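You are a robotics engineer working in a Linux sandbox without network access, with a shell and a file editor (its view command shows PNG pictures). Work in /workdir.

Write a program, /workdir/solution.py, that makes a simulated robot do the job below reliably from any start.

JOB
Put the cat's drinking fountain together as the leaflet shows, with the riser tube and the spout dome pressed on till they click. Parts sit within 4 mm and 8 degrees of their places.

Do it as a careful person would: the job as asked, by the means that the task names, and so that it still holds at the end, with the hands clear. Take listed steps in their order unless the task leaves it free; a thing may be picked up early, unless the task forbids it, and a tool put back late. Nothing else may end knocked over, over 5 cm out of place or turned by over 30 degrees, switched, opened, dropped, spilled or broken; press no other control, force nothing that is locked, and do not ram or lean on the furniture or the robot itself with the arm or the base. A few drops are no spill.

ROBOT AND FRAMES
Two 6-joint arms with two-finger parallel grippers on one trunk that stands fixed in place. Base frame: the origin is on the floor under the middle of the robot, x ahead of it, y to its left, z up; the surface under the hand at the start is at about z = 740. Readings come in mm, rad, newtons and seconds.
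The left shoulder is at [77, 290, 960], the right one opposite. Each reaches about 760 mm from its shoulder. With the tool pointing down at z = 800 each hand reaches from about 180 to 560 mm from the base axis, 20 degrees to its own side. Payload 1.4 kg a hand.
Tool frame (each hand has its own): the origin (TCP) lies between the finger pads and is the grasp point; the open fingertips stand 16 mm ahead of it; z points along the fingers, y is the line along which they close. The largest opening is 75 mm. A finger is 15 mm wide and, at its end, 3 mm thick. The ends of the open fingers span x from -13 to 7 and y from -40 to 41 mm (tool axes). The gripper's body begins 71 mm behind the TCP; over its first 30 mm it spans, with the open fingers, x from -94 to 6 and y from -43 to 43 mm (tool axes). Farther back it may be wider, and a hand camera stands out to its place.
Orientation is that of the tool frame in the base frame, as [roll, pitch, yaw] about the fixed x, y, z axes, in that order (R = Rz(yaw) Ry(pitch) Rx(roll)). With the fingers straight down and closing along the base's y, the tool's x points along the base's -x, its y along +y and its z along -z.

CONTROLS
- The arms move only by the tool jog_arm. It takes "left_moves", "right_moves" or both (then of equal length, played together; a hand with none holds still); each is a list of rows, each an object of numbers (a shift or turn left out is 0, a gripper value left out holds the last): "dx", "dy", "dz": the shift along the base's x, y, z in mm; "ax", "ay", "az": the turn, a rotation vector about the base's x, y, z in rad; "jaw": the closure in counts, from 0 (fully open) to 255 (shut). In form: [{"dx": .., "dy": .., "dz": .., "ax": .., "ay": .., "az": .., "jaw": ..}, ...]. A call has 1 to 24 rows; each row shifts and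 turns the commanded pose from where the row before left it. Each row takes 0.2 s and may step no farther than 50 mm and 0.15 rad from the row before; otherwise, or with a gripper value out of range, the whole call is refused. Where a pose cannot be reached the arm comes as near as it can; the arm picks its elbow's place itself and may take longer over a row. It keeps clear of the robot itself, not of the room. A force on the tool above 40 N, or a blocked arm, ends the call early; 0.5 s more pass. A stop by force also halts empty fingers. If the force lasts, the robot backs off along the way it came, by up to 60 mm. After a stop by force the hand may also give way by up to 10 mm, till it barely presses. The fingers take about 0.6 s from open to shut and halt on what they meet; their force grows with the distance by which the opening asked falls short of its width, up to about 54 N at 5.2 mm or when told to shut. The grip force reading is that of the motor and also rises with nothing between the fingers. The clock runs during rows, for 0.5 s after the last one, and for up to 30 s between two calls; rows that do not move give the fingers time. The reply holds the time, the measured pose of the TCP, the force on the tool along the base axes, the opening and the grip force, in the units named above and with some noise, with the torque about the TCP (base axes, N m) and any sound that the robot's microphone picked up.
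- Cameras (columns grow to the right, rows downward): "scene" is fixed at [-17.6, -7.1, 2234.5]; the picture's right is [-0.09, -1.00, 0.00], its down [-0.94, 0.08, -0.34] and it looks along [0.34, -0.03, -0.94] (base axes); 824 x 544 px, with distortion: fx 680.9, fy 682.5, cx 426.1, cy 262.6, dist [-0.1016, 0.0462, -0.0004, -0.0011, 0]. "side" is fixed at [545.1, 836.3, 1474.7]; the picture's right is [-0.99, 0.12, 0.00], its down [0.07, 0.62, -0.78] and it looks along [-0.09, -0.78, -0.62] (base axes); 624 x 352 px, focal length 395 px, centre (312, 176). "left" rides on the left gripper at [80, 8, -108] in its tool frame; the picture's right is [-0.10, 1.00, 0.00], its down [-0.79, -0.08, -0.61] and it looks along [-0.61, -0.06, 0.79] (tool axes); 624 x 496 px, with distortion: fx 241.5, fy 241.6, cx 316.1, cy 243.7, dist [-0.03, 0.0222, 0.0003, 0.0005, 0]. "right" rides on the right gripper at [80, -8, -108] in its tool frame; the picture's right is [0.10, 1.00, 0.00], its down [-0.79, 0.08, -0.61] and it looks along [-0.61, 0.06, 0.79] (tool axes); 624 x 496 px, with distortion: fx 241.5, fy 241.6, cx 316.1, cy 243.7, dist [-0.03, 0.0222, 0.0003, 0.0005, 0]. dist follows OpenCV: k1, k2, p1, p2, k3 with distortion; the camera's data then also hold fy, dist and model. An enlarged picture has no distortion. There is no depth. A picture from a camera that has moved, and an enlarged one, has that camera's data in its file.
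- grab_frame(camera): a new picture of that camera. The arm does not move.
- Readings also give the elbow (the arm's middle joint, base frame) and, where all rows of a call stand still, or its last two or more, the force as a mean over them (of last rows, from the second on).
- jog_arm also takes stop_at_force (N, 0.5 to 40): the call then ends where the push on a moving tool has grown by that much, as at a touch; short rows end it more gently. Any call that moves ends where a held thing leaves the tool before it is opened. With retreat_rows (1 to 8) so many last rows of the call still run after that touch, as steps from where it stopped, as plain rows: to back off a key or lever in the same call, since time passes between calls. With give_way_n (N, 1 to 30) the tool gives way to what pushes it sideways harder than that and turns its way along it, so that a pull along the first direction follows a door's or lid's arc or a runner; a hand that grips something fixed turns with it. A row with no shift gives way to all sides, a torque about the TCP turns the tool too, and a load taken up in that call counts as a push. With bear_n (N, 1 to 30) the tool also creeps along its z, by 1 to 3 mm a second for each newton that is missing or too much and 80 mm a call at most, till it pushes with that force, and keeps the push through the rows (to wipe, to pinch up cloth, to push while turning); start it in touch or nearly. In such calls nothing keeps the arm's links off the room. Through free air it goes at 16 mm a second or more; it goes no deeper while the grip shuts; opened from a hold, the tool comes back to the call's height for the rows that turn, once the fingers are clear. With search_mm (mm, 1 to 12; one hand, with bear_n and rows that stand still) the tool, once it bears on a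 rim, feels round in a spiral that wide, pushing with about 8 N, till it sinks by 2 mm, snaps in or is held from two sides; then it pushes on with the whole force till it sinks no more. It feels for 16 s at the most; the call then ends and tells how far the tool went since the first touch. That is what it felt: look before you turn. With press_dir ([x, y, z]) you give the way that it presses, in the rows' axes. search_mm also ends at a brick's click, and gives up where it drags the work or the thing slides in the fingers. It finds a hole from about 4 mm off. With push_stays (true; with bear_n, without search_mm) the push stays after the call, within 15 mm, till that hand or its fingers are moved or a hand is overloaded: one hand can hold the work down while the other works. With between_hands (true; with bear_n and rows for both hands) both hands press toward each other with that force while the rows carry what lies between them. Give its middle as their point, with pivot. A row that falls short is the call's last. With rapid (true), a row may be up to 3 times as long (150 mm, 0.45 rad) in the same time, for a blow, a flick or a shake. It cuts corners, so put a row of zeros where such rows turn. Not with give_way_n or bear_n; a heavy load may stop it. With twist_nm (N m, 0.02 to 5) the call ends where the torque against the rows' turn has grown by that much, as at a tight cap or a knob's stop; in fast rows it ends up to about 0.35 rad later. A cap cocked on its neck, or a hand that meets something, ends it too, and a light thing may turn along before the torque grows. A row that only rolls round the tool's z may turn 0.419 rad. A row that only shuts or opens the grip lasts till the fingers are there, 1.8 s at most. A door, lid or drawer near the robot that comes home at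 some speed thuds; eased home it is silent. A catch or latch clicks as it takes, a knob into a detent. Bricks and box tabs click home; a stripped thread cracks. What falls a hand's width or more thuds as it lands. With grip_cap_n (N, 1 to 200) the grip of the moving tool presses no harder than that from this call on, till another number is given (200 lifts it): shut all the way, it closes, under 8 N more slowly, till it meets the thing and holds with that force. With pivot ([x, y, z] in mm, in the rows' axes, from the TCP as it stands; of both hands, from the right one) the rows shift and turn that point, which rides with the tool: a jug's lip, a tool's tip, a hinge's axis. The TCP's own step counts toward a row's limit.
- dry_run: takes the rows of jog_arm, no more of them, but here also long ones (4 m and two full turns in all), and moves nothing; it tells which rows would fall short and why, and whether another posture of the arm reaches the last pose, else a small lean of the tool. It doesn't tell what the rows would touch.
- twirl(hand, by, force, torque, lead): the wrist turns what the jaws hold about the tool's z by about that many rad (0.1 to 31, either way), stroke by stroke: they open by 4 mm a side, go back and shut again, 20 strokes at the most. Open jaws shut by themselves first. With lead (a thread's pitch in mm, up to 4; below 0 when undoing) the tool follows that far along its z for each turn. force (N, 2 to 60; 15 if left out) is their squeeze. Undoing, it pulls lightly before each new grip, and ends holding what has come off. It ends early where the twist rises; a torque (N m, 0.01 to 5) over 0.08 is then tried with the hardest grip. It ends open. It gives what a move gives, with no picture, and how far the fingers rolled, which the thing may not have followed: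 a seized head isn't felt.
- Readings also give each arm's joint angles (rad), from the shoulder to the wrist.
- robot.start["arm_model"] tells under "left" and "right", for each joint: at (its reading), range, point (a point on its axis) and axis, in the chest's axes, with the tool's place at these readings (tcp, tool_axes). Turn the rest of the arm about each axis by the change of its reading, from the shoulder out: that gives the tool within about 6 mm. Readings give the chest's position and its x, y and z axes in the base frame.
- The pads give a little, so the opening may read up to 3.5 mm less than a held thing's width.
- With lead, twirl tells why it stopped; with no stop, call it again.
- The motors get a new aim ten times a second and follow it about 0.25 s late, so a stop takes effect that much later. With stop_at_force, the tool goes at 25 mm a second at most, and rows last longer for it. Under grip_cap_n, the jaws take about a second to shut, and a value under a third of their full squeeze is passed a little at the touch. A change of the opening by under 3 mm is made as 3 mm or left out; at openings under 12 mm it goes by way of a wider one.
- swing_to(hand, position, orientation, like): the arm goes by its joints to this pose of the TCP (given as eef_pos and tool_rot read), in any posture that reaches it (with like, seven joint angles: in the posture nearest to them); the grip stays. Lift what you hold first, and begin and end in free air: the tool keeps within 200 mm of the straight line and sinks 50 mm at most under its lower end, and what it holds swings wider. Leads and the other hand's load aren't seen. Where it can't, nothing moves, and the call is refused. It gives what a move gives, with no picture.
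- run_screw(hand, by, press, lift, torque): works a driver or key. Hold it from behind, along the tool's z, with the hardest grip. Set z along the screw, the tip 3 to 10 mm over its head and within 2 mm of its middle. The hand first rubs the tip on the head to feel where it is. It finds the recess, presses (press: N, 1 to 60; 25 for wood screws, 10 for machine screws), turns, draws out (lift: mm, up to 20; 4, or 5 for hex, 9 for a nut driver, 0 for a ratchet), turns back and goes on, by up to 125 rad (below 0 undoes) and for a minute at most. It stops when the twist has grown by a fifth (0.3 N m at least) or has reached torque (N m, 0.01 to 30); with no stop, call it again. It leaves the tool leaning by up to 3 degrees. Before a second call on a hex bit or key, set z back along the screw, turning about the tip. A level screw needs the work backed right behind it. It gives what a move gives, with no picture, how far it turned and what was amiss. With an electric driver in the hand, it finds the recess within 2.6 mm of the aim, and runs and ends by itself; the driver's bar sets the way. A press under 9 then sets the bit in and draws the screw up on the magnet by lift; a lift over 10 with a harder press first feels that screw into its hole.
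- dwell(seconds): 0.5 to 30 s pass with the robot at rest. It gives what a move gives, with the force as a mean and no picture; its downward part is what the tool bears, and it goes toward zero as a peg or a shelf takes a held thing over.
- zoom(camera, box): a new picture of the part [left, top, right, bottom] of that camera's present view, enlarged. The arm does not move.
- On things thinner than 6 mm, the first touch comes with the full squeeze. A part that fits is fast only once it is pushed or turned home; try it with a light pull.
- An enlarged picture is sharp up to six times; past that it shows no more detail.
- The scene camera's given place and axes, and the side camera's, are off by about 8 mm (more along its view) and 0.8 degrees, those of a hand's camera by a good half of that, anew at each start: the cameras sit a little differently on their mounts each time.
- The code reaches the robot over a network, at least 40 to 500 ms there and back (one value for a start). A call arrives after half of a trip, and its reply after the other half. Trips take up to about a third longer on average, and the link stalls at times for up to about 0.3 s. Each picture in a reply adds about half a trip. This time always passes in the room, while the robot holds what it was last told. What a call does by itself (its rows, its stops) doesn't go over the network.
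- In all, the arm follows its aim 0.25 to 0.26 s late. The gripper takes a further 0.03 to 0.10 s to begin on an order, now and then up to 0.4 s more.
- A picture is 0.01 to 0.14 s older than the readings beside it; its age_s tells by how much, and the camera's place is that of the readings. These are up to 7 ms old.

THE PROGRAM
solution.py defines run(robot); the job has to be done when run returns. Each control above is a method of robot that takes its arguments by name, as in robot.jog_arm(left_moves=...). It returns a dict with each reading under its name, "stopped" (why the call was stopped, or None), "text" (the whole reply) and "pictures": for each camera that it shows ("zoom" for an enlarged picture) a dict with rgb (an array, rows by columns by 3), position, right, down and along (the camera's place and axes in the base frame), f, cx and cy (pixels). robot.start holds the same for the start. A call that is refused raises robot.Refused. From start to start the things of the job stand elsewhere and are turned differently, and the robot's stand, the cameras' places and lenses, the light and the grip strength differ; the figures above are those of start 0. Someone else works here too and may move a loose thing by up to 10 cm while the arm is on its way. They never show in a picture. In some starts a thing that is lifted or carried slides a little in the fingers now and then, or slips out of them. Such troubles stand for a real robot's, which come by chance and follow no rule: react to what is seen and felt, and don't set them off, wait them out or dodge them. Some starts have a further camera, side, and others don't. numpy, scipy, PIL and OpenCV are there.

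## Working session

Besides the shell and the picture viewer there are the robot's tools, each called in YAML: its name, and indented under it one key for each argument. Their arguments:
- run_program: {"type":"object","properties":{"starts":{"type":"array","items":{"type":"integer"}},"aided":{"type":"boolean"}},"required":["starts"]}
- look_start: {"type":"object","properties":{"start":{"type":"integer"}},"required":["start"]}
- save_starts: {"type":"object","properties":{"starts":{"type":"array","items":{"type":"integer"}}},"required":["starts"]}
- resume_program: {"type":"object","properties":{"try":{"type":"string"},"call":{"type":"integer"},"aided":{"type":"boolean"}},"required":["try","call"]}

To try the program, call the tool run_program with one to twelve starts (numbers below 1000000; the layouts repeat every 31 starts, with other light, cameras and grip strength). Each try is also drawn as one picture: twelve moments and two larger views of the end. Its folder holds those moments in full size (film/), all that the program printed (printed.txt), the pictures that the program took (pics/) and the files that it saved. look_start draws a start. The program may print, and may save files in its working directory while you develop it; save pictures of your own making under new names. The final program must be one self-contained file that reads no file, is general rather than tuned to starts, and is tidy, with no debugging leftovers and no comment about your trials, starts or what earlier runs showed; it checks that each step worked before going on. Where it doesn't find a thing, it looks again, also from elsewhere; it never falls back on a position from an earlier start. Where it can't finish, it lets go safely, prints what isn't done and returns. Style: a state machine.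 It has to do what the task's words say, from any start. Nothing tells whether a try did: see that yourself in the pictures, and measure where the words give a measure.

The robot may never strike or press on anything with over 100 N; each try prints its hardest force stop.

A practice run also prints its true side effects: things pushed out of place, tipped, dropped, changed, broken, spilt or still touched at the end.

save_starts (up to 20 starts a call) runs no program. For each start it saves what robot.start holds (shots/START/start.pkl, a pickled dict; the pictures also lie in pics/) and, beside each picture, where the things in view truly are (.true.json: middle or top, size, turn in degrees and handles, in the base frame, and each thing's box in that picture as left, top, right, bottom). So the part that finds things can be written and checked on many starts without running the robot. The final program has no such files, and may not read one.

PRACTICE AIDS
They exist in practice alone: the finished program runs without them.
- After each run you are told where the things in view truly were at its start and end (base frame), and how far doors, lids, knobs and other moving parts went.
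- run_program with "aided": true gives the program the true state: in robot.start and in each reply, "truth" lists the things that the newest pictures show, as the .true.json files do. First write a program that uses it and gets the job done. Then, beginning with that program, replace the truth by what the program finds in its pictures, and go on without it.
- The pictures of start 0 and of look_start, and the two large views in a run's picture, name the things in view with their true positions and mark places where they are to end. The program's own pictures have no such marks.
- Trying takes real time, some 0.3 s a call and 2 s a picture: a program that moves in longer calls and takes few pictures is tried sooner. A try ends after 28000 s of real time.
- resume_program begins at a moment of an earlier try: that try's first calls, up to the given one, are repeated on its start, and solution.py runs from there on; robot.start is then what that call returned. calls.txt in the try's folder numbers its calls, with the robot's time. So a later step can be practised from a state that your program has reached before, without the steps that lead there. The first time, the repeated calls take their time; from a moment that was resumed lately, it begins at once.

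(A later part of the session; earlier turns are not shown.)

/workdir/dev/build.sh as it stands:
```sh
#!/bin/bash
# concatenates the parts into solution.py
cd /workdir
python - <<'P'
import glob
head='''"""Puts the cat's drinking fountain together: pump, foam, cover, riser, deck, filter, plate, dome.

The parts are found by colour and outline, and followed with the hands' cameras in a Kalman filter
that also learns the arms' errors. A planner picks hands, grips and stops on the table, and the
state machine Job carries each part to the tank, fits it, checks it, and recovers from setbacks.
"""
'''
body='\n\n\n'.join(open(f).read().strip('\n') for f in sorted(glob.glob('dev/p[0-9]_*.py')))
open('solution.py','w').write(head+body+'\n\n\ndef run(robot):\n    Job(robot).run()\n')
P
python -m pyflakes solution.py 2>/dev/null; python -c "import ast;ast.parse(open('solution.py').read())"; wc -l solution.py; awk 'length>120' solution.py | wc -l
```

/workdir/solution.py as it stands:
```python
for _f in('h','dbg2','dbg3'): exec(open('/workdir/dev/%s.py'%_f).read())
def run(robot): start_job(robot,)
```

```bash
cd /workdir; cat dev/p6_world.py; cat dev/p3_parts.py
```

```text
# ---------------------------------------------------------------- what is known of the room

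SIDES = ('left', 'right')
FRAMES = (*SIDES, 'left drift', 'right drift', 'left camera', 'right camera', 'scene camera', 'fingers', *SHAPES)
JOINT_OFFSET, JOINT_DRIFT = rad([1.5, 1, 1, 2, 2.2, 2.2]), 0.002
FIT_FLOOR = spread(0.12, 0.12)


def skew(v):
    return np.array([[0, -v[2], v[1]], [v[2], 0, -v[0]], [-v[1], v[0], 0]])


class World:
    """A Kalman filter over the joints' errors and all poses. A frame's pose is kept in its parent's
    axes: a loose part's in the room's (parent None), a held part's in the tool's, a fitted part's
    in the tank's."""

    def __init__(self, robot):
        self.robot = robot
        self.arms = {side: Arm(robot, side) for side in SIDES}
        self.slot = {name: slice(6 * k, 6 * k + 6) for k, name in enumerate(FRAMES)}
        self.cov = np.zeros((6 * len(FRAMES),) * 2)
        self.parent, self.local = dict.fromkeys(SIDES), {}
        self.shapes, self.table = dict(SHAPES), np.array([(350.0, -100), (350, 100), (500, 0)])
        self.fitted = []  # the parts that are in their places
        self.last_seen = {}  # the poses of things that have gone missing
        self.refuted = collections.defaultdict(list)  # the places where a thing only seemed to be
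        self.votes = {}  # for things whose turn is in doubt: what speaks for each further right angle
        self.lookouts = []  # where the hands' cameras have looked from since the last part went in
        self.failures = []  # (side, tool pose) where something went wrong
        for side, arm in self.arms.items():
            self.loosen(side, np.diag(JOINT_OFFSET ** 2))
            self.loosen(side + ' drift', np.eye(6) * JOINT_DRIFT ** 2)
            self.settle(side, arm.pose, spread(8, 8))
            self.put(side + ' camera', side, arm.mount, spread(4.5, 0.5))
        self.put('scene camera', None, camera_pose(robot.start['pictures']['scene']), spread(10, 0.8))

    def things(self):
        """The things whose places are known."""
        return [name for name in SHAPES if name in self.local and (self.parent[name] != 'tank' or 'tank' in self.local)]

    def contents(self, parent):
        return [name for name in SHAPES if name in self.local and self.parent[name] == parent]

    def pose(self, name):
        if name is None:
            return np.eye(4)
        if name in self.arms:
            return self.arms[name].pose
        return self.pose(self.parent[name]) @ self.local[name]

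    def put(self, name, parent, local, cov):
        self.parent[name], self.local[name] = parent, local
        self.votes.pop(name, None)
        self.cov[self.slot[name]] = self.cov[:, self.slot[name]] = 0
        self.loosen(name, cov)

    def hand_over(self, name, parent, cov):
        """Gives a thing another parent, where it is; it may move by cov as it changes over."""
        change = np.eye(len(self.cov))
        change[self.slot[name]] = np.kron(np.eye(2), self.pose(parent)[:3, :3].T) @ self.relative(name, parent)[0]
        self.cov = change @ self.cov @ change.T
        self.parent[name], self.local[name] = parent, inv(self.pose(parent)) @ self.pose(name)
        self.loosen(name, cov)

    def loosen(self, name, cov):
        self.cov[self.slot[name], self.slot[name]] += cov

    def forget(self, name):
        if name in self.things():
            self.last_seen[name] = self.pose(name)
        self.local.pop(name, None)

    def refute(self, name):
        self.refuted[name].append(self.local.pop(name)[:2, 3])

    def whole(self, name):
        """A thing's shape with all that is in it."""
        shape = SHAPES[name]
        for part in self.contents(name):
            shape = shape.joined(SHAPES[part], self.local[part])
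        return shape

    def mark_table(self):
        """Where things have stood, there is table."""
        for name in self.contents(None):
            footprint = apply(self.pose(name), underside(SHAPES[name].corners, 999))
            self.table = np.concatenate([self.table, footprint[:, :2]])

    def slopes(self, name, point):
        """How a frame moves at this point of the room with each number of the state."""
        slopes = np.zeros((6, len(self.cov)))
        while name not in (None, *SIDES):
            axes, lever = self.pose(self.parent[name])[:3, :3], point - self.pose(name)[:3, 3]
            slopes[:, self.slot[name]] = np.block([[axes, -skew(lever) @ axes], [0 * axes, axes]])
            name = self.parent[name]
        if name in SIDES:
            arm = self.arms[name]
            joints = arm.slopes(apply(inv(arm.pose), point), arm.q)
            slopes[:, self.slot[name]] = slopes[:, self.slot[name + ' drift']] = joints
        return slopes

    def relative(self, name, other):
        """The slopes and the covariance of a frame's pose as seen from another."""
        point = self.pose(name)[:3, 3]
        slopes = self.slopes(name, point) - self.slopes(other, point)
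        return slopes, slopes @ self.cov @ slopes.T + spread(0.02, 0.01)

    def learn(self, name, camera, fit):
        """Takes in a fit that was made with this filter's pose and covariance as its prior."""
        pull = (fit.info + np.linalg.inv(self.relative(name, camera)[1])) @ between(self.pose(name), fit.pose)
        damp = np.linalg.inv(np.eye(6) + fit.info @ FIT_FLOOR)
        self.update(name, camera, damp @ fit.info, damp @ pull)

    def settle(self, name, pose, cov):
        """Takes in that a thing rests at a pose, as its parent sees it, give or take cov."""
        info = np.linalg.inv(cov)
        self.update(name, self.parent[name], info, info @ between(self.pose(name), pose))

    def update(self, name, other, info, pull):
        slopes, cov = self.relative(name, other)
        gain = self.cov @ slopes.T @ np.linalg.inv(np.eye(6) + info @ cov)
        step = gain @ pull
        self.cov -= gain @ info @ slopes @ self.cov
        self.cov = (self.cov + self.cov.T) / 2
        for side, arm in self.arms.items():
            arm.offset += step[self.slot[side]]
            arm.drift += step[self.slot[side + ' drift']]
        for frame in self.local:
            self.local[frame] = nudge(self.local[frame], step[self.slot[frame]])

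    def age(self, side):
        """As an arm travels, the drift of its joints gives way to a new one."""
        arm, name = self.arms[side], side + ' drift'
        kept, arm.travel = np.exp(-arm.travel / 0.2), 0.0
        arm.drift *= kept
        self.cov[self.slot[name]] *= kept
        self.cov[:, self.slot[name]] *= kept
        self.loosen(name, np.eye(6) * (1 - kept ** 2) * JOINT_DRIFT ** 2)

    # ------------------------------------------------------------ pictures

    def pixels(self, source, points):
        """Where points of the room show in the plain picture of 'left', 'right' or 'scene'."""
        lens = self.robot.start['pictures'][source]
        seen = apply(inv(self.pose(source + ' camera')), points)
        rays = np.clip(seen[:, :2] / np.maximum(seen[:, 2:], 1), -1.5, 1.5)
        square = (rays ** 2).sum(1, keepdims=True)
        bend = lens.get('dist', (0, 0))
        return rays * (1 + bend[0] * square + bend[1] * square ** 2) * lens['f'] + (lens['cx'], lens['cy'])

    def view(self, source, points, margin):
        """An enlarged picture of these points and margin mm around them."""
        lens = self.robot.start['pictures'][source]
        size = np.array(lens['rgb'].shape[1::-1])
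        pixels = self.pixels(source, points)
        border = margin * lens['f'] / norm(points - self.pose(source + ' camera')[:3, 3]).min()
        low, high = np.clip(pixels.min(0) - border, 0, size), np.clip(pixels.max(0) + border, 0, size)
        half = size / 2 * max(((high - low) / size).max(), 1 / 6)
        middle = np.clip((low + high) / 2, half, size - half)
        box = np.r_[middle - half, middle + half].round().astype(int).tolist()
        picture = self.robot.zoom(camera=source, box=box)['pictures']['zoom']
        if source in self.arms:
            arm = self.arms[source]
            arm.set_reading(camera_pose(picture) @ inv(arm.mount))
            self.age(source)
        return View(picture, self.pose(source + ' camera'))

    def corners(self, names):
        return np.concatenate([apply(self.pose(name), SHAPES[name].corners) for name in names])

    def screen(self, name, points, view):
        """The triangles that may hide a thing that lies within these points."""
        pixels = view.project(points)
        low, high = pixels.min(0) - 40, pixels.max(0) + 40
        faces = [TRUNK, *(arm.faces() for arm in self.arms.values())]
        for other in self.things():
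            pixels = view.project(self.corners([other]))
            if other != name and (pixels.max(0) > low).all() and (pixels.min(0) < high).all():
                faces.append(apply(self.pose(other), self.shapes[other].faces))
        return np.concatenate(faces)

    def measure(self, name, source, view):
        """Fits a thing in a view, and learns from the fit if it is a good one. A poor fit is tried
        again as if the thing had been nudged."""
        camera = source + ' camera'
        view.pose = self.pose(camera)
        screen = self.screen(name, self.corners([name]), view)

        def attempt(spin=0.0):
            pose = self.pose(name) @ turn('z', spin)
            return locate(view, self.shapes[name], pose, self.relative(name, camera)[1], screen)

        fit = attempt()
        if name in self.votes and fit.share > 0.4:
            fit = self.vote(name, [fit] + [attempt(k * np.pi / 2) for k in range(1, len(self.votes[name]))])
        if fit.match < 0.58 and fit.share > (0.45 if self.parent[name] else 0.2) and name not in self.fitted:
            before = self.cov.copy()
            self.loosen(name, spread(7, 7) if self.parent[name] else standing_doubt(name, self.pose(name), 10, 8))
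            other = attempt()
            if other.match > max(fit.match + 0.1, 0.45):
                fit = other
            else:
                self.cov = before
        if fit.is_good:
            self.learn(name, camera, fit)
        return fit

    def vote(self, name, fits):
        """Turns a thing by as many right angles as its fits so far speak for, and gives that fit."""
        votes = self.votes[name] + fits[0].share * np.array([fit.match for fit in fits])
        best = votes.argmax()
        self.local[name] = self.local[name] @ turn('z', best * np.pi / 2)
        self.votes[name] = np.roll(votes, -best)
        if votes[best] - np.sort(votes)[-2] > 0.2:
            del self.votes[name]
        return fits[best]

    def look(self, source, names, framed, margin=5.0):
        """Takes a picture of the framed things, and fits the named ones. Gives the fits by name."""
        if source in self.arms:
            self.age(source)
        doubt = max(np.trace(self.relative(name, source + ' camera')[1][:3, :3]) for name in framed)
        view = self.view(source, self.corners(framed), margin + 2 * np.sqrt(doubt))
        return {name: self.measure(name, source, view) for name in names
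                if name in framed or view.contains(view.project(self.corners([name]))).any()}

    def calibrate(self, side):
        """Finds how the hand's camera sits, from where the fingers show. Gives the match."""
        arm, camera = self.arms[side], side + ' camera'
        shape = Shape(finger_solids(arm.opening), (), (-0.6, -0.3, -0.1), 2.0, shaded=False)
        view = self.view(side, apply(arm.pose, shape.corners[shape.corners[:, 2] > -45]), 12)
        self.put('fingers', side, np.eye(4), spread(0.05, 0.05))
        fit = locate(view, shape, arm.pose, self.relative('fingers', camera)[1], apply(arm.pose, HAND_BODY))
        if fit.match > 0.35:
            self.learn('fingers', camera, fit)
        return fit.match


# ---------------------------------------------------------------- the parts
# Each frame has its origin in the middle of the underside; +y points to the riser's side.

TABLE = 740.0
AXIS_Y = 36.0
LEAFLET_FACE = shift(0, -95.5) @ turn('x', rad(-28))
GREY, DARK, BLUE = (0, 0, 1), (-0.7, -0.3, 0), (-0.7, 0, 0.7)


def tray(half_x, half_y, radius, low, high, wall, floor, closed=True):
    return loft([(half_x, half_y, radius, low), (half_x, half_y, radius, high),
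                 (half_x - wall, half_y - wall, radius - wall, high),
                 (half_x - wall, half_y - wall, radius - wall, floor)], arc=5, caps=(closed, True))


def collar(radius, low, high):
    return lathe([(radius, low), (radius, high), (8.8, high), (8.8, low)], (0, AXIS_Y))


def make_shapes():
    wall = [(2.9, 0), (1.45, 0.39), (0.39, 1.45), (0, 2.9)]
    wall += [(1.5 - 1.5 * np.cos(a), 83.5 + 1.5 * np.sin(a)) for a in np.linspace(0, np.pi, 7)] + [(3, 4)]
    tank = [loft([(85 - inset, 75 - inset, 7.8 - inset, z) for inset, z in wall], arc=5)]
    tank += [ridge(1.4, 34.7, 4, 12.2, (s * 24.2, 14.75)) for s in (-1, 1)]
    tank += [ridge(24, 1.4, 4, 12.2, (0, y)) for y in (-18.6, 7.8, 48.1)]
    tank += [ridge(4, 2.6, 4, 53.8, (s * 79, t * 50)) for s in (-1, 1) for t in (-1, 1)]
    nozzle = lathe([(5, 34), (5, 43.6), (4.6, 45), (3.9, 45.75), (3, 46)], (0, 8), (False, True))
    cover = loft([(26.5, 35.5, 0.1, 37.5), (26.5, 35.5, 0.1, 0), (29, 38, 1.2, 0), (29, 38, 1.2, 40)])
    deck = [tray(80.5, 70.5, 5, 0, 9, 3, 3), collar(14, 3, 24)]
    deck += [ridge(37.2, 1.3, 3, 8.3, (0, -28 + s * 25.2)) for s in (-1, 1)]
    deck += [ridge(1.3, 15.1, 3, 8.3, (s * 47.2, -28)) for s in (-1, 1)]
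    dome = lathe([(12.3, 0), (12.3, 16), (25, 16.01), (25, 24.8), (16, 31.5), (6, 34)], caps=(True, True), arc=9)
    board = loft([(210, 1, 0, z) for z in np.linspace(0, 300, 16)], arc=1)
    return {
        'tank': Shape(tank),
        'pump': Shape([soft_block(22, 18, 34, 1.7), nozzle],
                      [wall_mark(k * 5.05, 1.3, -18, 10, 27, 1) for k in range(-3, 4)]
                      + [ring_mark(5.05, 34.05, (0, 8)), ring_mark(5, 44.2, (0, 8), 1)], DARK, 2.0),
        'foam': Shape([soft_block(22, 11, 30, 1.5)], (), (0.3, 0.6, -0.7), 2.0),
        'cover': Shape([cover], [ring_mark(8.75, 40, (0, 21.25))], (-0.7, 0.7, 0.2), 2.0),
        'riser': Shape([lathe([(5.3, 0), (8, 0), (8, 85), (5.3, 85), (5.3, 0.01)])], (), BLUE, 2.0),
        'deck': Shape(deck),
        'filter': Shape([soft_block(45, 23, 18, 1.0)],
                        [box_mark(12.5, 17.9, 18.5, (k * 28, 0)) for k in (-1, 0, 1)], GREY, 2.0),
        'plate': Shape([tray(85, 75, 8, 6, 16, 3, 9, False), collar(16, 9, 27)],
                       [box_mark(1.5, 15, 9.2, (k * 8.75, -40)) for k in range(-4, 5)]),
        'dome': Shape([dome], [ring_mark(3.5, 34)], BLUE, 2.0),
        'stand': Shape([soft_block(65, 25, 8, 1.2), lathe([(7.6, 8), (7.6, 18)], (40, 0), (False, True))],
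                       (), (-0.3, 0, 0.7)),
        'leaflet': Shape([apply(LEAFLET_FACE, board)], (), GREY, 6.0),
    }


SHAPES = make_shapes()

# The leaflet's steps, each with its part's place in the tank's frame.
PLACES = {'pump': shift(0, 28, 4), 'foam': shift(0, -5.5, 4), 'cover': shift(0, 14.75, 4),
          'riser': shift(0, AXIS_Y, 38), 'deck': shift(0, 0, 54), 'filter': shift(0, -28, 57),
          'plate': shift(0, 0, 79), 'dome': shift(0, AXIS_Y, 108)}
FIXTURES = ('stand', 'leaflet')
ROUND_PARTS = ('riser', 'dome')
# Into how many equal turns about its axis a thing looks and fits the same.
SYMMETRY = dict.fromkeys(SHAPES, 1) | {'foam': 2, 'filter': 2} | dict.fromkeys(ROUND_PARTS, 24)


def symmetry(name, rest):
    """Into how many equal turns about the upright a part that rests so looks the same."""
    return SYMMETRY[name] if abs(rest[2, 2]) > 0.99 else 1


def resting(name, axis, degrees, spin=0):
    """A part's pose when it lies so spun and tipped on a level at height 0, with its middle over the origin."""
    tipped = turn(axis, rad(degrees)) @ turn('z', rad(spin))
    corners = apply(tipped, SHAPES[name].corners)
    middle = (corners.min(0) + corners.max(0)) / 2
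    return shift(-middle[0], -middle[1], -corners[:, 2].min()) @ tipped


def leanings(name):
    """Poses, about 20 degrees apart, in which a fallen part may lean on other things."""
    most = {'tank': 18, 'deck': 54, 'plate': 54, 'filter': 90, 'foam': 90, 'riser': 72}.get(name, 162)
    return [resting(name, 'y', tilt, spin) for tilt in range(18, most + 1, 18)
            for spin in np.arange(0, 360 / SYMMETRY[name], 22 / np.sin(rad(tilt)))]


# The ways in which a thing may stand (riser and dome also on the drying stand), and lie after a fall.
RESTS = {name: [np.eye(4)] for name in SHAPES}
RESTS |= {'riser': [shift(0, 0, 6)], 'dome': [shift(0, 0, 2), resting('dome', 'y', 53)]}
SIDEWAYS = [('x', 90), ('y', 90), ('x', -90), ('y', -90)]
FALLS = {'pump': SIDEWAYS + [('x', 152)], 'cover': SIDEWAYS + [('x', 180)], 'foam': SIDEWAYS[:2],
         'riser': [('y', 90)], 'dome': [('y', 90), ('y', 180)]}
FALLS = {name: [resting(name, *way) for way in FALLS.get(name, ())] for name in SHAPES}
# Foam and riser are the same either way up: the pose that turns them over.
FLIPS = {'foam': shift(0, 0, 30) @ turn('y', np.pi), 'riser': shift(0, 0, 85) @ turn('y', np.pi)}

# ---------------------------------------------------------------- the hand
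# Cross-sections of a finger in the tool's frame: z, x from, x to, y from, y to.
FINGER = np.array([(-62, -92, 7.7, 2.5, 24), (-54, -80, 7.7, 2.2, 22.6), (-40, -56, 7, 1.4, 17.8),
                   (-20, -37.2, 7.4, 1.1, 8.3), (0, -19.3, 5.2, 0, 5.4), (10, -11.2, 6, 0, 3.3),
                   (16, -5.6, 5, 0, 2.6)])
TIP = 16.0
WIDEST = 75.0


def finger_solids(opening, fat=0.0):
    solids = []
    for side in (1, -1):
        loops = []
        for z, x0, x1, y0, y1 in FINGER:
            x0, x1, y0, y1 = x0 - fat, x1 + fat, y0 + opening / 2 - fat, y1 + opening / 2 + fat
            loop = np.array([(x1, y0, z), (x1, y1, z), (x0, y1 - 0.1 * (y1 - y0), z), (x0, y0, z)])
            loops.append(((loop + (0, 0, fat)) * (1, side, 1))[::side])
        solids.append(skin([np.tile(loops[0].mean(0), (4, 1)), *loops, np.tile(loops[-1].mean(0), (4, 1))]))
    return solids


HAND_BODY = loft([(53, 70, 0, -100), (53, 70, 0, -57)], (-43, 0), 1)
HAND_WRIST = loft([(45, 45, 0, -250), (45, 45, 0, -100)], (-44, 0), 1)
HAND_CAMERA = loft([(55, 24, 0, -145), (55, 24, 0, -100)], (58, 0), 1)
LINK = loft([(45, 42, 0, -50), (45, 42, 0, 290)], arc=1)
TRUNK = loft([(140, 400, 0, 850), (140, 400, 0, 930)], arc=1)


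def hand_faces(opening):
    return np.concatenate([*finger_solids(opening, 0.9), HAND_BODY, HAND_WRIST, HAND_CAMERA])
```

```bash
cd /workdir; cat dev/p7_plan.py
```

```text
# ---------------------------------------------------------------- room for the hand

MARGINS = np.array([0, 1, 2, 3, 5, 8, 12, 20])


class Relief:
    """A height map of things (shape, pose) that stand on a floor, grown by several margins."""

    def __init__(self, members, floor=TABLE, low=(0, -800), size=(1100, 1600)):
        self.floor, self.low = floor, np.array(low)
        heights = np.zeros(size, np.uint8)
        faces = np.concatenate([np.zeros((0, 3, 3))] + [apply(pose, shape.faces) for shape, pose in members])
        faces = faces[np.cross(faces[:, 1] - faces[:, 0], faces[:, 2] - faces[:, 0])[:, 2] > 0.01]
        tops = np.clip(faces[..., 2].max(1) - floor, 0, 255).round()
        for k in np.argsort(tops):
            corners = ((faces[k, :, 1::-1] - self.low[::-1]) * 16).round().astype(np.int32)
            cv2.fillConvexPoly(heights, corners, tops[k], shift=4)
        layers = [heights]
        for grow in np.diff(MARGINS):
            layers.append(cv2.dilate(layers[-1], cv2.getStructuringElement(cv2.MORPH_ELLIPSE, (2 * grow + 1,) * 2)))
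        self.layers = np.stack(layers, -1)

    def cells(self, points):
        index = np.clip((points[..., :2] - self.low + 0.5).astype(int), 0, np.array(self.layers.shape[:2]) - 1)
        return self.layers[index[..., 0], index[..., 1]]

    def is_bare(self, points):
        """Whether nothing stands within the widest margin of sets of points (..., n, 3)."""
        return (self.cells(points)[..., -1] == 0).all(-1)

    def needed_lift(self, points, margin):
        """How far sets of points (..., n, 3) must rise to be clear by that margin."""
        heights = self.cells(points)[..., np.searchsorted(MARGINS, margin)]
        return (heights + self.floor + margin - points[..., 2]).max(-1)

    def misfit(self, points):
        """By how far a body with these points floats or is sunk in, even if it is a little farther aside."""
        aside = np.array([(x, y, 0) for x in (-10, 0, 10) for y in (-10, 0, 10)])[:, None]
        core = 0.8 * points + 0.2 * points.mean(0)
        return max(self.needed_lift(core + aside, 0).min(), -self.needed_lift(points + aside, 0).max())

    def clearance(self, points):
        """The widest of the margins that sets of points (..., n, 3) keep; -1 if they touch."""
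        room = points[..., 2:] - self.floor
        clear = (self.cells(points) + MARGINS * 0.7 <= room).all(-2)
        return np.r_[-1, MARGINS][clear.sum(-1)]


def hand_points(opening, shut=None):
    """Points on those sides of the hand that may meet something, in the tool's frame, with the
    fingertips' way as they close to shut."""
    gaps = np.linspace(opening if shut is None else shut, opening, 3, endpoint=False)
    points = [(x, side * (gap / 2 + 1.5), TIP) for x in (-5.6, 5) for side in (1, -1) for gap in gaps]
    for z in (16, 12, 8, 3, -2, -8, -14, -20, -27, -34, -41, -48, -55, -62):
        x0, x1, y0, y1 = (np.interp(z, FINGER[:, 0], FINGER[:, k]) for k in range(1, 5))
        for x in np.linspace(min(x0, np.interp(z, (-46, -8, 16), (-96, -28, 0))), x1, 4 if z > -10 else 7):
            points += [(x, side * (opening / 2 + y), z) for side in (1, -1) for y in (y0, y1)]
    points += [(x, y, -60) for x in np.linspace(-98, 8, 12) for y in np.linspace(-46, 46, 9)]
    points += [(x, y, z) for x in (-98, 8) for y in (-46, 0, 46) for z in range(-66, -103, -6)]
    points += [(x, y, -114) for x in range(0, 80, 6) for y in (-12, 12)]
    circle = np.array([(np.cos(a), np.sin(a), 0) for a in rad(range(0, 360, 15))])
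    for middle, radius in (((89, 0, -120), 22), ((-44, 0, -166), 50), ((-44, 0, -215), 45)):
        points += [middle + radius * point for k in range(3) for point in np.roll(circle, k, 1)]
    return np.array(points, float)


def carried(poses, points):
    """Sets of points (..., n, 3) put into the room by poses (..., 4, 4)."""
    return points @ np.swapaxes(poses[..., :3, :3], -1, -2) + poses[..., None, :3, 3]


def underside(corners, step=9.0):
    """Points that cover the footprint of a body with these corners, at height 0."""
    low, high = corners.min(0), corners.max(0)
    x, y = (np.linspace(low[k], high[k], int((high[k] - low[k]) / step) + 2) for k in range(2))
    return np.array([(a, b, 0.0) for a in x for b in y])


def bulk(shape):
    """Points that cover a shape, whichever way up it is."""
    return np.concatenate([underside(shape.corners), shape.points[::len(shape.points) // 120 + 1]])


# ---------------------------------------------------------------- grips

TILTS = (-15, 0, 12, 24, 36, 48)


def grip_pose(middle, yaw, offset, tilt):
    """The tool's pose with its pads at middle; a tilted finger reaches no deeper than an upright one."""
    deeper = 8 * np.cos(tilt) + max(7 * np.sin(tilt), -3.6 * np.sin(tilt)) - 8
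    return flat(*middle, yaw) @ shift(offset, 0, deeper) @ pointing(0, tilt) @ shift(2, 0, -8)


def grips(*holds):
    """Ways to hold a part: the tool's pose in the part's frame, the width held, and a cost."""
    return [(grip_pose(middle, rad(yaw), offset, rad(tilt)), width, abs(offset) / 25 + ((tilt - 8) / 30) ** 2)
            for middle, yaws, width, offsets in holds for yaw in yaws for offset in offsets for tilt in TILTS]


def all_round(middle, yaws, width, depth=5.0, tilts=range(-180, 180, 5)):
    """Grips from all sides of one closing line, with the fingertips depth past it."""
    return [(flat(*middle, rad(yaw)) @ pointing(0, rad(tilt)) @ shift(0.5, 0, depth - TIP), width, 1.0)
            for yaw in yaws for tilt in tilts]


def by_rim(half_x, half_y, z):
    """Grips on a tray's thin wall."""
    return grips(*[((0, y, z), (0, 180), 3, (-55, 0)) for y in (-half_y, half_y)],
                 *[((x, 0, z), (90, 270), 3, (-45, 0)) for x in (-half_x, half_x)])


ROUND = range(0, 360, 15)
GRIPS = {
    'tank': grips(*[((0, y, 72), (0, 180), 3, (0,)) for y in (-73.5, 73.5)],
                  *[((x, 0, 72), (90, 270), 3, (0,)) for x in (-83.5, 83.5)]),
    'pump': grips(((0, 0, 22), (90, 270), 44, (0, -6)), ((0, 0, 22), (0, 180), 36, (0, -10))),
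    'foam': grips(((0, 0, 23), (90,), 44, (0,)), ((0, 0, 20), (0,), 22, (0,))),
    'cover': grips(((0, 0, 27), (90, 270), 58, (0, -12, -24))),
    'riser': grips(((0, 0, 68), (0,), 16, (0,))),
    'deck': grips(((0, AXIS_Y, 14.5), ROUND, 28, (0,))),
    'filter': grips(((0, 0, 16), (0,), 46, (0, -12, -28))),
    'plate': grips(((0, AXIS_Y, 20), ROUND, 32, (0,))),
    'dome': grips(((0, 0, 20.5), (0,), 50, (0,))),
}
# Grips that serve only to bring a part nearer, or to set it upright after a fall.
SPARE_GRIPS = {
    'deck': by_rim(79, 69, 12), 'plate': by_rim(83.5, 73.5, 18),
    'pump': all_round((0, 0, 19), (90, 270), 44) + all_round((0, 0, 19), (0, 180), 36),
    'foam': all_round((0, 5, 21), (90, 270), 44) + all_round((0, 0, 21), (0,), 22),
    'cover': all_round((0, 0, 22), (90, 270), 58),
    'riser': all_round((0, 0, 55), (0,), 16, 4.0, range(-125, 130, 5)),
    'dome': all_round((0, 0, 20.5), (0,), 50, 7.0),
}
# Parts that can be gripped in one direction only, and may be dragged by their flat tops.
DRAGGED = ('cover', 'filter')
# The share of its width that a soft part keeps in the grip.
SQUASH = {'foam': 0.55}
# A block may be taken askew by these angles: the closing fingers square it.
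TWISTS = dict.fromkeys(('pump', 'foam', 'filter'), rad([0, -9, 9, -18, 18])) | {'cover': rad([0, -7, 7])}

# ---------------------------------------------------------------- entries

# A part enters its opening on a slant: one corner dips in first, set aside to where it is free, and
# is then drawn against the opening's side while the part is levelled. An entry gives the opening's
# height over the part's place and its half size, the mm aside, the slant's degrees and the corners.
Entry = collections.namedtuple('Entry', 'height half aside slant corners')
BOX = np.array([(1, -1), (-1, -1), (1, 1), (-1, 1)])
RING = np.array([(np.cos(a), np.sin(a)) for a in rad([270, 90, 0, 180, 45, 225, 135, 315])])
ENTRIES = {'pump': Entry(8.2, (22, 18), -4, 8, BOX), 'foam': Entry(8.2, (11, 11), -3.3, 14, RING[:1]),
           'cover': Entry(8.2, (26.5, 35.5), 3.3, 5, BOX[:2]), 'riser': Entry(12, (5, 5), 2.5, 12, RING),
           'deck': Entry(69, (8.5, 8.5), 3.5, 12, RING), 'filter': Entry(5.3, (45, 23), -4, 5, BOX),
           'plate': Entry(38, (8.5, 8.5), 3.5, 12, RING), 'dome': Entry(15, (8.5, 8.5), 3.5, 12, RING)}
# Before their entries foam and cover pass the pump's top, level and shifted along y by so many mm.
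PUMP_TOP, PAST_PUMP = 34, {'foam': -3, 'cover': 0}
# A tray that is threaded on the riser meets the tank's rim at this height over its place.
RIMS = {'deck': 31, 'plate': 6}


def enclosed(name):
    """A part and what it shields from the hand as it goes in."""
    return [name, 'pump', 'foam'] if name == 'cover' else [name]


def hover(name):
    """How high over its place a part is brought before it is lowered."""
    return max(ENTRIES[name].height + 25, 100 - PLACES[name][2, 3])


def guide(name):
    """The point of a part that has to be right at its opening."""
    return {'deck': (0, AXIS_Y, 0), 'plate': (0, AXIS_Y, 6)}.get(name, (0, 0, 0))


def slanted(name, corner, share, aside, above):
    """A part's pose, seen from its place, on a share of its slant: that corner is lowest, so far
    above the opening, and set aside by so many times the entry's measure."""
    entry = ENTRIES[name]
    down = corner / entry.half / norm(corner / entry.half)
    pivot = shift(*corner * entry.half) @ shift(*guide(name))
    step = np.r_[corner * entry.aside * aside, entry.height + above,
                 np.cross((0, 0, 1), (*down, 0)) * rad(entry.slant) * share]
    return nudge(pivot, step) @ inv(pivot)


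# ---------------------------------------------------------------- planning

LEG_COST = 4.0
OPEN_TO_TAKE, OPEN_TO_LEAVE = 20.0, 9.0


def reach_cost(arm, tools, lift=60):
    """What it costs an arm to work at tool poses and up to lift above them; infinite where it can't."""
    room = np.min([joint_room(arm.joints(shift(0, 0, up) @ tools)) for up in {0, lift}], 0)
    return np.where(room > 0.07, 2.5 * np.maximum(1 - room / 0.3, 0) ** 2, np.inf)


def crowding(clearance):
    return np.where(clearance >= 2, np.maximum(3 / np.maximum(clearance, 1) - 0.3, 0), np.inf)


def tank_relief(names):
    """The tank with these parts in their places, in its own frame."""
    members = [(SHAPES['tank'], np.eye(4))] + [(SHAPES[name], PLACES[name]) for name in names]
    return Relief(members, 0, (-250, -250), (500, 500))


class Room:
    """The free space as it is known, without some things and what is in them."""

    def __init__(self, world, without=()):
        self.world = world
        names = [name for name in world.things() if name not in without and world.parent[name] not in without]
        self.relief = Relief([(SHAPES[name], world.pose(name)) for name in names])
        self.left, self.right = max(world.table[:, 1].max(), 420) + 30, min(world.table[:, 1].min(), -420) - 30

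    def clearance(self, points):
        x, y, z = np.moveaxis(points, -1, 0)
        trunk = np.maximum(x - 167, z - 855).min(-1) / 2
        shoulders = (np.hypot(x - 77, np.abs(y) - 290) < 85) & (z < 1015)
        return np.where(shoulders.any(-1), -1, np.minimum(trunk, self.relief.clearance(points)))

    def astray(self, points):
        """A cost for going sideways past all known things, where a wall may stand."""
        beyond = np.maximum(points[..., 1].max(-1) - self.left, self.right - points[..., 1].min(-1))
        return (np.maximum(beyond, 0) / 25) ** 2

    def cost(self, points):
        return crowding(self.clearance(points)) + self.astray(points)

    def is_on_table(self, points):
        planes = ConvexHull(self.world.table).equations
        return (points[..., :2] @ planes[:, :2].T + planes[:, 2] < 0).all((-2, -1))

    def spots(self, name, rest=np.eye(4)):
        """Poses at which a part would rest free on the table."""
        yaws = np.arange(0, 2 * np.pi / symmetry(name, rest) - 0.01, rad(15))
        poses = np.array([flat(x, y, TABLE, yaw) for x in range(250, 640, 25) for y in range(-400, 401, 25)
                          for yaw in yaws])
        corners = apply(rest, SHAPES[name].corners)
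        poses = poses[self.is_on_table(carried(poses, underside(corners, 999)))]
        return poses[self.relief.is_bare(carried(poses, underside(corners, 15)))] @ rest

    def way(self, arm, target, points):
        """Joint readings, a row each, of a clear way to a pose; None if there is none."""
        best, goal = (np.inf, None), arm.joints(target)
        if joint_room(goal) < -0.02:
            return None
        low = min(arm.pose[2, 3], target[2, 3])
        for pull, rise in itertools.product((0, 60, 140), (0, 40, 80, 120, 170, 230)):
            stops = [arm.q, raised(arm, arm.pose, low + rise, pull), raised(arm, target, low + rise, pull), goal]
            if any(q is None for q in stops):
                continue
            path = np.concatenate([a + np.outer(eased(int(np.abs((b - a) / JOINT_PACE).max()) + 2), b - a)
                                   for a, b in zip(stops, stops[1:]) if np.abs(b - a).max() > 1e-3] or [[goal]])
            swept = carried(np.array([arm.true_pose(q) for q in path]), points)
            clear = self.clearance(swept)
            ends = np.minimum(norm(swept - swept[0]).max(-1), norm(swept - swept[-1]).max(-1))
            wanted = np.minimum(20, min(clear[0], clear[-1]) + ends / 4)
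            cost = 0.02 * len(path) + np.maximum(wanted - clear, 0).max() + self.astray(swept).max()
            if cost < best[0] and not ((clear < 0) & (ends > 30)).any():
                best = cost, path
        return best[1]


def raised(arm, pose, level, pull):
    """The joints for a pose lifted to a level and drawn toward the shoulder by pull, or as needed."""
    inward = arm.root[:2] - pose[:2, 3]
    poses = [shift(*inward / norm(inward) * way, max(level - pose[2, 3], 0)) @ pose
             for way in range(pull, pull + 150, 10) if way == 0 or norm(inward) - way > 220]
    return next((q for q in map(arm.joints, poses) if joint_room(q) > 0.0), None)


Leg = collections.namedtuple('Leg', 'side take grip width target final')


class Planner:
    """Finds how to bring a part to a goal: at once, or with stops on the table to change the grip
    or the hand. Costs are kept by pose, arm, turn of the part's symmetry and grip. A thorough
    planner also uses the spare grips, and lays the part down in any way."""

    def __init__(self, world, name, without=(), thorough=False):
        self.world, self.name, self.room = world, name, Room(world, (name, *without))
        self.holder = world.parent[name] if world.parent[name] in SIDES else None
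        spare = SPARE_GRIPS.get(name, []) * thorough
        own = [(inv(world.local[name]), world.arms[self.holder].width, 0)] if self.holder else []
        self.grips, self.widths, self.costs = (np.array(column) for column in zip(*spare, *GRIPS[name], *own))
        self.is_spare = np.arange(len(self.grips)) < len(spare)
        count = SYMMETRY[name]
        self.turns = np.array([turn('z', 2 * np.pi * k / count) for k in range(count)])
        self.tools = self.turns[:, None] @ self.grips
        self.rests = [np.eye(4)] + (RESTS[name][1:] + FALLS[name]) * thorough
        if lean_of(world.pose(name)) < rad(20):
            self.guises = [(turn('z', twist), 15 * twist ** 2) for twist in TWISTS.get(name, [0])]
        else:
            self.guises = [(np.eye(4), 0)] + ([(FLIPS[name], 0)] if name in FLIPS else [])

    def hands(self, spare):
        """The hand's points for each grip: open by spare, or with none shut on the part."""
        squash = SQUASH.get(self.name, 1)
        points = {width: hand_points(min(width + spare, WIDEST) if spare else width * squash, width * squash)
                  for width in set(self.widths)}
        return np.array([points[width] for width in self.widths])

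    def rough(self, poses, wanted=True, lift=60):
        """Costs of reach alone."""
        wanted = np.broadcast_to(wanted, self.tools.shape[:2])
        costs = np.full((len(poses), 2, *wanted.shape), np.inf)
        for k, arm in enumerate(self.world.arms.values()):
            costs[:, k, wanted] = reach_cost(arm, poses[:, None] @ self.tools[wanted], lift)
        return costs

    def exact(self, pose, spare=OPEN_TO_TAKE, room=None):
        """Costs of the grip, of reach, of crowding and of what has gone wrong there before."""
        tools = pose @ self.tools
        costs = self.costs / 2 + self.rough(pose[None])[0] + (room or self.room).cost(carried(tools, self.hands(spare)))
        for side, failed in self.world.failures:
            off = inv(failed) @ tools
            alike = (norm(off[..., :3, 3]) < 30) & (np.trace(off[..., :3, :3], 0, -2, -1) > 1 + 2 * np.cos(rad(22)))
            costs[SIDES.index(side)] += 3 * alike
        return costs

    def taking(self):
        """The poses as which the part may be taken, askew or turned over, and their costs. For a part
        that is held there is only the grip that holds it."""
        poses = np.array([self.world.pose(self.name) @ guise for guise, _ in self.guises])
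        costs = np.array([self.exact(pose) + cost for pose, (_, cost) in zip(poses, self.guises)])
        if self.holder:
            costs[:] = np.inf
            costs[0, SIDES.index(self.holder), 0, -1] = 0
        return poses, costs

    def stops(self, most, wanted=True):
        """Some free poses on the table, and their costs as far as the reach and the table tell."""
        poses, costs, bare = [], [], Relief([], 0, size=(1, 1))
        for rest in self.rests:
            lying = self.costs / 2 + crowding(bare.clearance(carried(rest @ self.tools, self.hands(OPEN_TO_TAKE))))
            poses.append(thinned(self.room.spots(self.name, rest), most))
            costs.append(self.rough(poses[-1], wanted & np.isfinite(lying)) + lying)
        return np.concatenate(poses), np.concatenate(costs)

    def view_cost(self):
        """A cost for a poor view of the part as it goes in. The tank's wall may hide the part, and a
        tray hides the tank unless the camera is on the collar's side."""
        if self.name in ('deck', 'plate'):
            aside = np.abs(np.arctan2(self.tools[..., 1, 1], self.tools[..., 0, 1]))
            return np.where(aside < rad(62), 2.0 * aside ** 2, np.inf)
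        points, shares = apply(PLACES[self.name], SHAPES[self.name].points[::5]), np.ones(self.tools.shape[:2])
        for spin, grip in itertools.product(range(len(self.turns)), np.flatnonzero(~self.is_spare)):
            eye = (PLACES[self.name] @ self.tools[spin, grip] @ self.world.local['left camera'])[:3, 3]
            shares[spin, grip] = hidden(SHAPES['tank'].faces, eye, points, 8).mean()
        return 5.0 * shares ** 2

    def fitting(self, tanks):
        """Costs of putting the part into tanks at these poses: in its place, where it may sit a little
        tipped in the fingers, and on its best slant."""
        name, order = self.name, list(PLACES)
        relief = tank_relief([other for other in order[:order.index(name)] if other not in enclosed(name)])
        seated = crowding(np.min([relief.clearance(carried(PLACES[name] @ self.tools @ turn('y', tip), hands))
                                  for hands in map(self.hands, (0, OPEN_TO_LEAVE)) for tip in rad([-3, 3])], 0))
        seated += self.view_cost() + np.where(self.is_spare, np.inf, 0)
        wanted, entering = np.isfinite(seated), []
        for corner in ENTRIES[name].corners[:4]:
            slant = PLACES[name] @ slanted(name, corner, 1, 1, -4)
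            entering.append(crowding(relief.clearance(carried(slant @ self.tools, self.hands(0))))
                            + self.rough(tanks @ slant, wanted, 0))
        return seated + self.rough(tanks @ PLACES[name], wanted, hover(name)) + np.min(entering, 0)

    def free_spot(self, shunned=None):
        """The free pose on the table to which one leg brings the part most easily, and well away
        from a point that is to be shunned; None if there is none."""
        start = self.taking()[1].min((0, 2))[:, None]
        spots, costs = self.stops(1500, np.isfinite(start).any(0))
        costs = (costs + start).min((1, 3)) + 3 * (1 - spots[:, 2, 2:3])
        costs += norm(spots[:, :2, 3] - self.world.pose(self.name)[:2, 3])[:, None] / 100
        if shunned is not None:
            costs += np.maximum(300 - norm(spots[:, :2, 3] - shunned), 0)[:, None] / 15
        for k, spin in zip(*np.unravel_index(np.argsort(costs, None)[:200], costs.shape)):
            if np.isfinite(costs[k, spin] + (self.exact(spots[k]) + start)[:, spin].min()):
                return spots[k] @ self.turns[spin]
        return None

    def drag(self):
        """The leg on which the shut fingertips, pressed on the part's top, slide it to where it is
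        easiest to take; None if there is none."""
        pose, corners, best = self.world.pose(self.name), SHAPES[self.name].corners, (np.inf, None)
        touches = np.array([shift(0, 0, corners[:, 2].max()) @ pointing(rad(yaw), rad(tilt)) @ shift(0, 0, -TIP)
                            for yaw in ROUND for tilt in (0, 18, 36)])
        for (side, arm), step in itertools.product(self.world.arms.items(), np.r_[40 * RING, 70 * RING]):
            poses = np.array([shift(*step * share) @ pose for share in (0, 0.5, 1)])
            swept, tools = carried(poses[1:], underside(corners) + (0, 0, 10)), poses[:, None] @ touches
            if self.room.is_on_table(swept[-1]) and self.room.relief.clearance(swept).min() >= 5:
                costs = (reach_cost(arm, tools) + self.room.cost(carried(tools, hand_points(0)))).max(0)
                costs += self.exact(poses[-1]).min() + norm(step) / 100
                if costs.min() < best[0]:
                    best = costs.min(), Leg(side, touches[costs.argmin()], None, 0, poses[-1], False)
        return best[1]

    def goal_costs(self, spot):
        """The pose in the tank, or else on that spot of the table, and the costs of leaving the part there."""
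        if spot is not None:
            return spot, self.exact(spot, OPEN_TO_LEAVE)
        tank = self.world.pose('tank')
        outside = self.exact(tank @ PLACES[self.name], OPEN_TO_LEAVE, Room(self.world, (self.name, 'tank')))
        return tank @ PLACES[self.name], outside + self.fitting(tank[None])[0]

    def route(self, spot):
        """The first leg of the best route into the tank, or else to that spot; None if there is no route."""
        takes, (goal, leaving) = self.taking()[1], self.goal_costs(spot)
        poses, costs = np.array([self.world.pose(self.name), goal]), np.array([takes.min(0), leaving])
        if costs.min(2).sum(0).min() > LEG_COST + 1:
            poses, costs = (np.concatenate(pair) for pair in zip((poses, costs), self.stops(700)))
        checked, least = {0, 1}, costs.min(2)
        while True:
            legs = cheapest(least)
            unchecked = {node for node, _, _ in legs} - checked
            if not unchecked:
                break
            for node in unchecked:
                costs[node] = self.exact(poses[node])
                least[node] = costs[node].min(1)
            checked |= unchecked
        if not legs:
            return None
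        node, arm, grip = legs[0]
        first, last = (costs[k, arm, :, grip].argmin() for k in (0, node))
        (guise, _), held = self.guises[takes[:, arm, first, grip].argmin()], self.tools[first, grip]
        target = poses[node] @ self.turns[last] @ inv(self.turns[first])
        return Leg(SIDES[arm], guise @ held, held, self.widths[grip], target, node == 1)


def lookout(world, point, distance):
    """An arm and a pose, above all parts, from which its camera sees a point past the fingers and
    the tank's wall; rather one from which it has not looked before."""
    best, room, hand = (np.inf, None, None), Room(world), hand_points(WIDEST)
    wall = apply(world.pose('tank'), SHAPES['tank'].faces) if 'tank' in world.local else np.zeros((0, 3, 3))
    for arm in world.arms.values():
        sight = arm.mount[:3, 3] + distance * np.array([-np.sin(rad(16)), 0, np.cos(rad(16))])
        toward = np.arctan2(point[1] - arm.root[1], point[0] - arm.root[0])
        for swing, tilt in itertools.product(rad(range(-60, 61, 20)), rad(range(-12, 61, 12))):
            pose = shift(*point) @ pointing(toward + swing, tilt) @ shift(*-sight)
            pose[2, 3] = max(pose[2, 3], TABLE + 165)
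            cost = reach_cost(arm, pose) + room.cost(apply(pose, hand)) + swing ** 2 + 3 * tilt ** 2
            eye = apply(pose, arm.mount[:3, 3])
            cost += norm(pose[:3, 3] - arm.pose[:3, 3]) / 400 + sum(norm(eye - used) < 70 for used in world.lookouts)
            cost += 2 * hidden(wall, eye, point + 15 * np.c_[RING, np.zeros(8)], 5).mean()
            if cost < best[0] and (pose[0, 3] < 500 or 'leaflet' in world.local):
                best = cost, arm, pose
    return best[1:]


def thinned(poses, most):
    return poses[np.random.default_rng(0).permutation(len(poses))[:most]]


def cheapest(costs):
    """Legs (pose, arm, grip) from pose 0 to pose 1, given each pose's cost with each arm and grip."""
    to_go = np.full(len(costs), np.inf)
    to_go[1] = 0
    stages = [to_go]
    for _ in range(2):
        held = (costs + to_go[:, None, None]).min(0)
        to_go = np.minimum(to_go, (costs + held).min((1, 2)) + LEG_COST)
        to_go[0] = np.inf
        stages.append(to_go)
    legs, node = [], 0
    for to_go in stages[::-1]:
        total = costs[node] + costs + to_go[:, None, None]
        if node != 1 and np.isfinite(total.min()):
            legs.append(np.unravel_index(total.argmin(), total.shape))
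            node = legs[-1][0]
    return legs


def trip_cost(take, fit):
    """The likely cost of bringing a part in, from the costs (..., arm, grip) at its two ends."""
    same_hand = (take.min(-1) + fit.min(-1)).min(-1) + LEG_COST + 1
    other_hand = np.minimum(take.min((-2, -1)), 40) + np.minimum(fit.min((-2, -1)), 40) + 2.5 * LEG_COST
    return np.minimum(np.minimum((take + fit).min((-2, -1)), same_hand), other_hand)


def best_tank_pose(world, names):
    """Where the tank should stand so that these parts go in most easily; None if it does already."""
    mover, tank = Planner(world, 'tank'), tank_relief(['riser'])
    poses = np.concatenate([[world.pose('tank')], thinned(mover.room.spots('tank'), 1200)])
    take = mover.exact(poses[0])
    moving = np.minimum((take + mover.rough(poses)).min((1, 2, 3)), take.min() + LEG_COST + 2) + LEG_COST
    moving[0] = 0
    parts, bound = [], moving.copy()
    for k, name in enumerate(names):
        planner = Planner(world, name, ('tank', *names[:k]))
        (starts, take), fit = planner.taking(), planner.fitting(poses) + planner.costs / 2
        usable = np.isfinite(take).any(1)
        hands = carried(starts[:, None, None] @ planner.tools, planner.hands(OPEN_TO_TAKE))[usable]
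        leaving = carried(PLACES[name] @ planner.tools, planner.hands(OPEN_TO_LEAVE))
        parts.append((planner.room, take, usable, hands, leaving, fit))
        bound += trip_cost(take.min((0, 2)), fit.min(2))
    best = (np.inf, 0)
    for k in [0, *np.argsort(bound)[:250]]:
        if bound[k] < best[0]:
            total = moving[k]
            for room, take, usable, hands, leaving, fit in parts:
                fitting = np.isfinite(fit[k]).any(0)
                by_tank, by_room = np.zeros(usable.shape), np.zeros(fitting.shape)
                by_tank[usable] = crowding(tank.clearance(apply(inv(poses[k]), hands)))
                by_room[fitting] = room.cost(apply(poses[k], leaving[fitting]))
                total += trip_cost((take + by_tank[:, None]).min((0, 2)), (fit[k] + by_room).min(1))
            best = min(best, (total, k))
    return poses[best[1]] if best[1] else None
```

```bash
cd /workdir; kill 12758; dev/build.sh; awk 'length>120 {print FILENAME": "FNR": "$0}' dev/p[0-9]_*.py; grep -v ' ok ' /tmp/s1.txt; cat dev/sum.sh; cat dev/h.py | head -60; ls runs | tail -30
```

```text
2360 solution.py
0
157 FAIL legs 5 167s tank [477. 151.] {'cover: no route': 10} ['moved tank to [551. 151.]']
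     cover [646. 315.] yaw 178 take [inf inf] reach [inf inf] fit [0.7 inf] goal [0.8 inf] near [('deck', 64), ('tank', 83), ('leaflet', 95)] tank take [0.  0.5]
#!/bin/bash
# short summary of a run's log
for d in /workdir/runs/$1*; do echo "## $d"; grep -E '^!!|PASS|^== .* (choose|finish|recover)|^== end|Error|  !! TRUTH moved|heard|stopped|File' $d/log.txt | grep -v 'TRUTH moved tank' | cut -c1-${2:-170}; done
exec(open('/workdir/dev/dbg.py').read().replace('__file__',"'/workdir/dev/dbg.py'"))
def rpose(r,h):
    T=shift(*r[h+'_eef_pos']);T[:3,:3]=Rotation.from_euler('xyz',r[h+'_tool_rot']).as_matrix();return T
036_start22
036_start23
036_start24
036_start25
036_start26
036_start27
036_start28
036_start29
036_start30
037_start21
037_start26
037_start27
038_start21
039_start21
041_start21
042_start2
042_start21
042_start26
043_start27
043_start51
043_start52
043_start53
043_start54
043_start55
043_start56
043_start57
043_start58
043_start59
043_start60
043_start61
```

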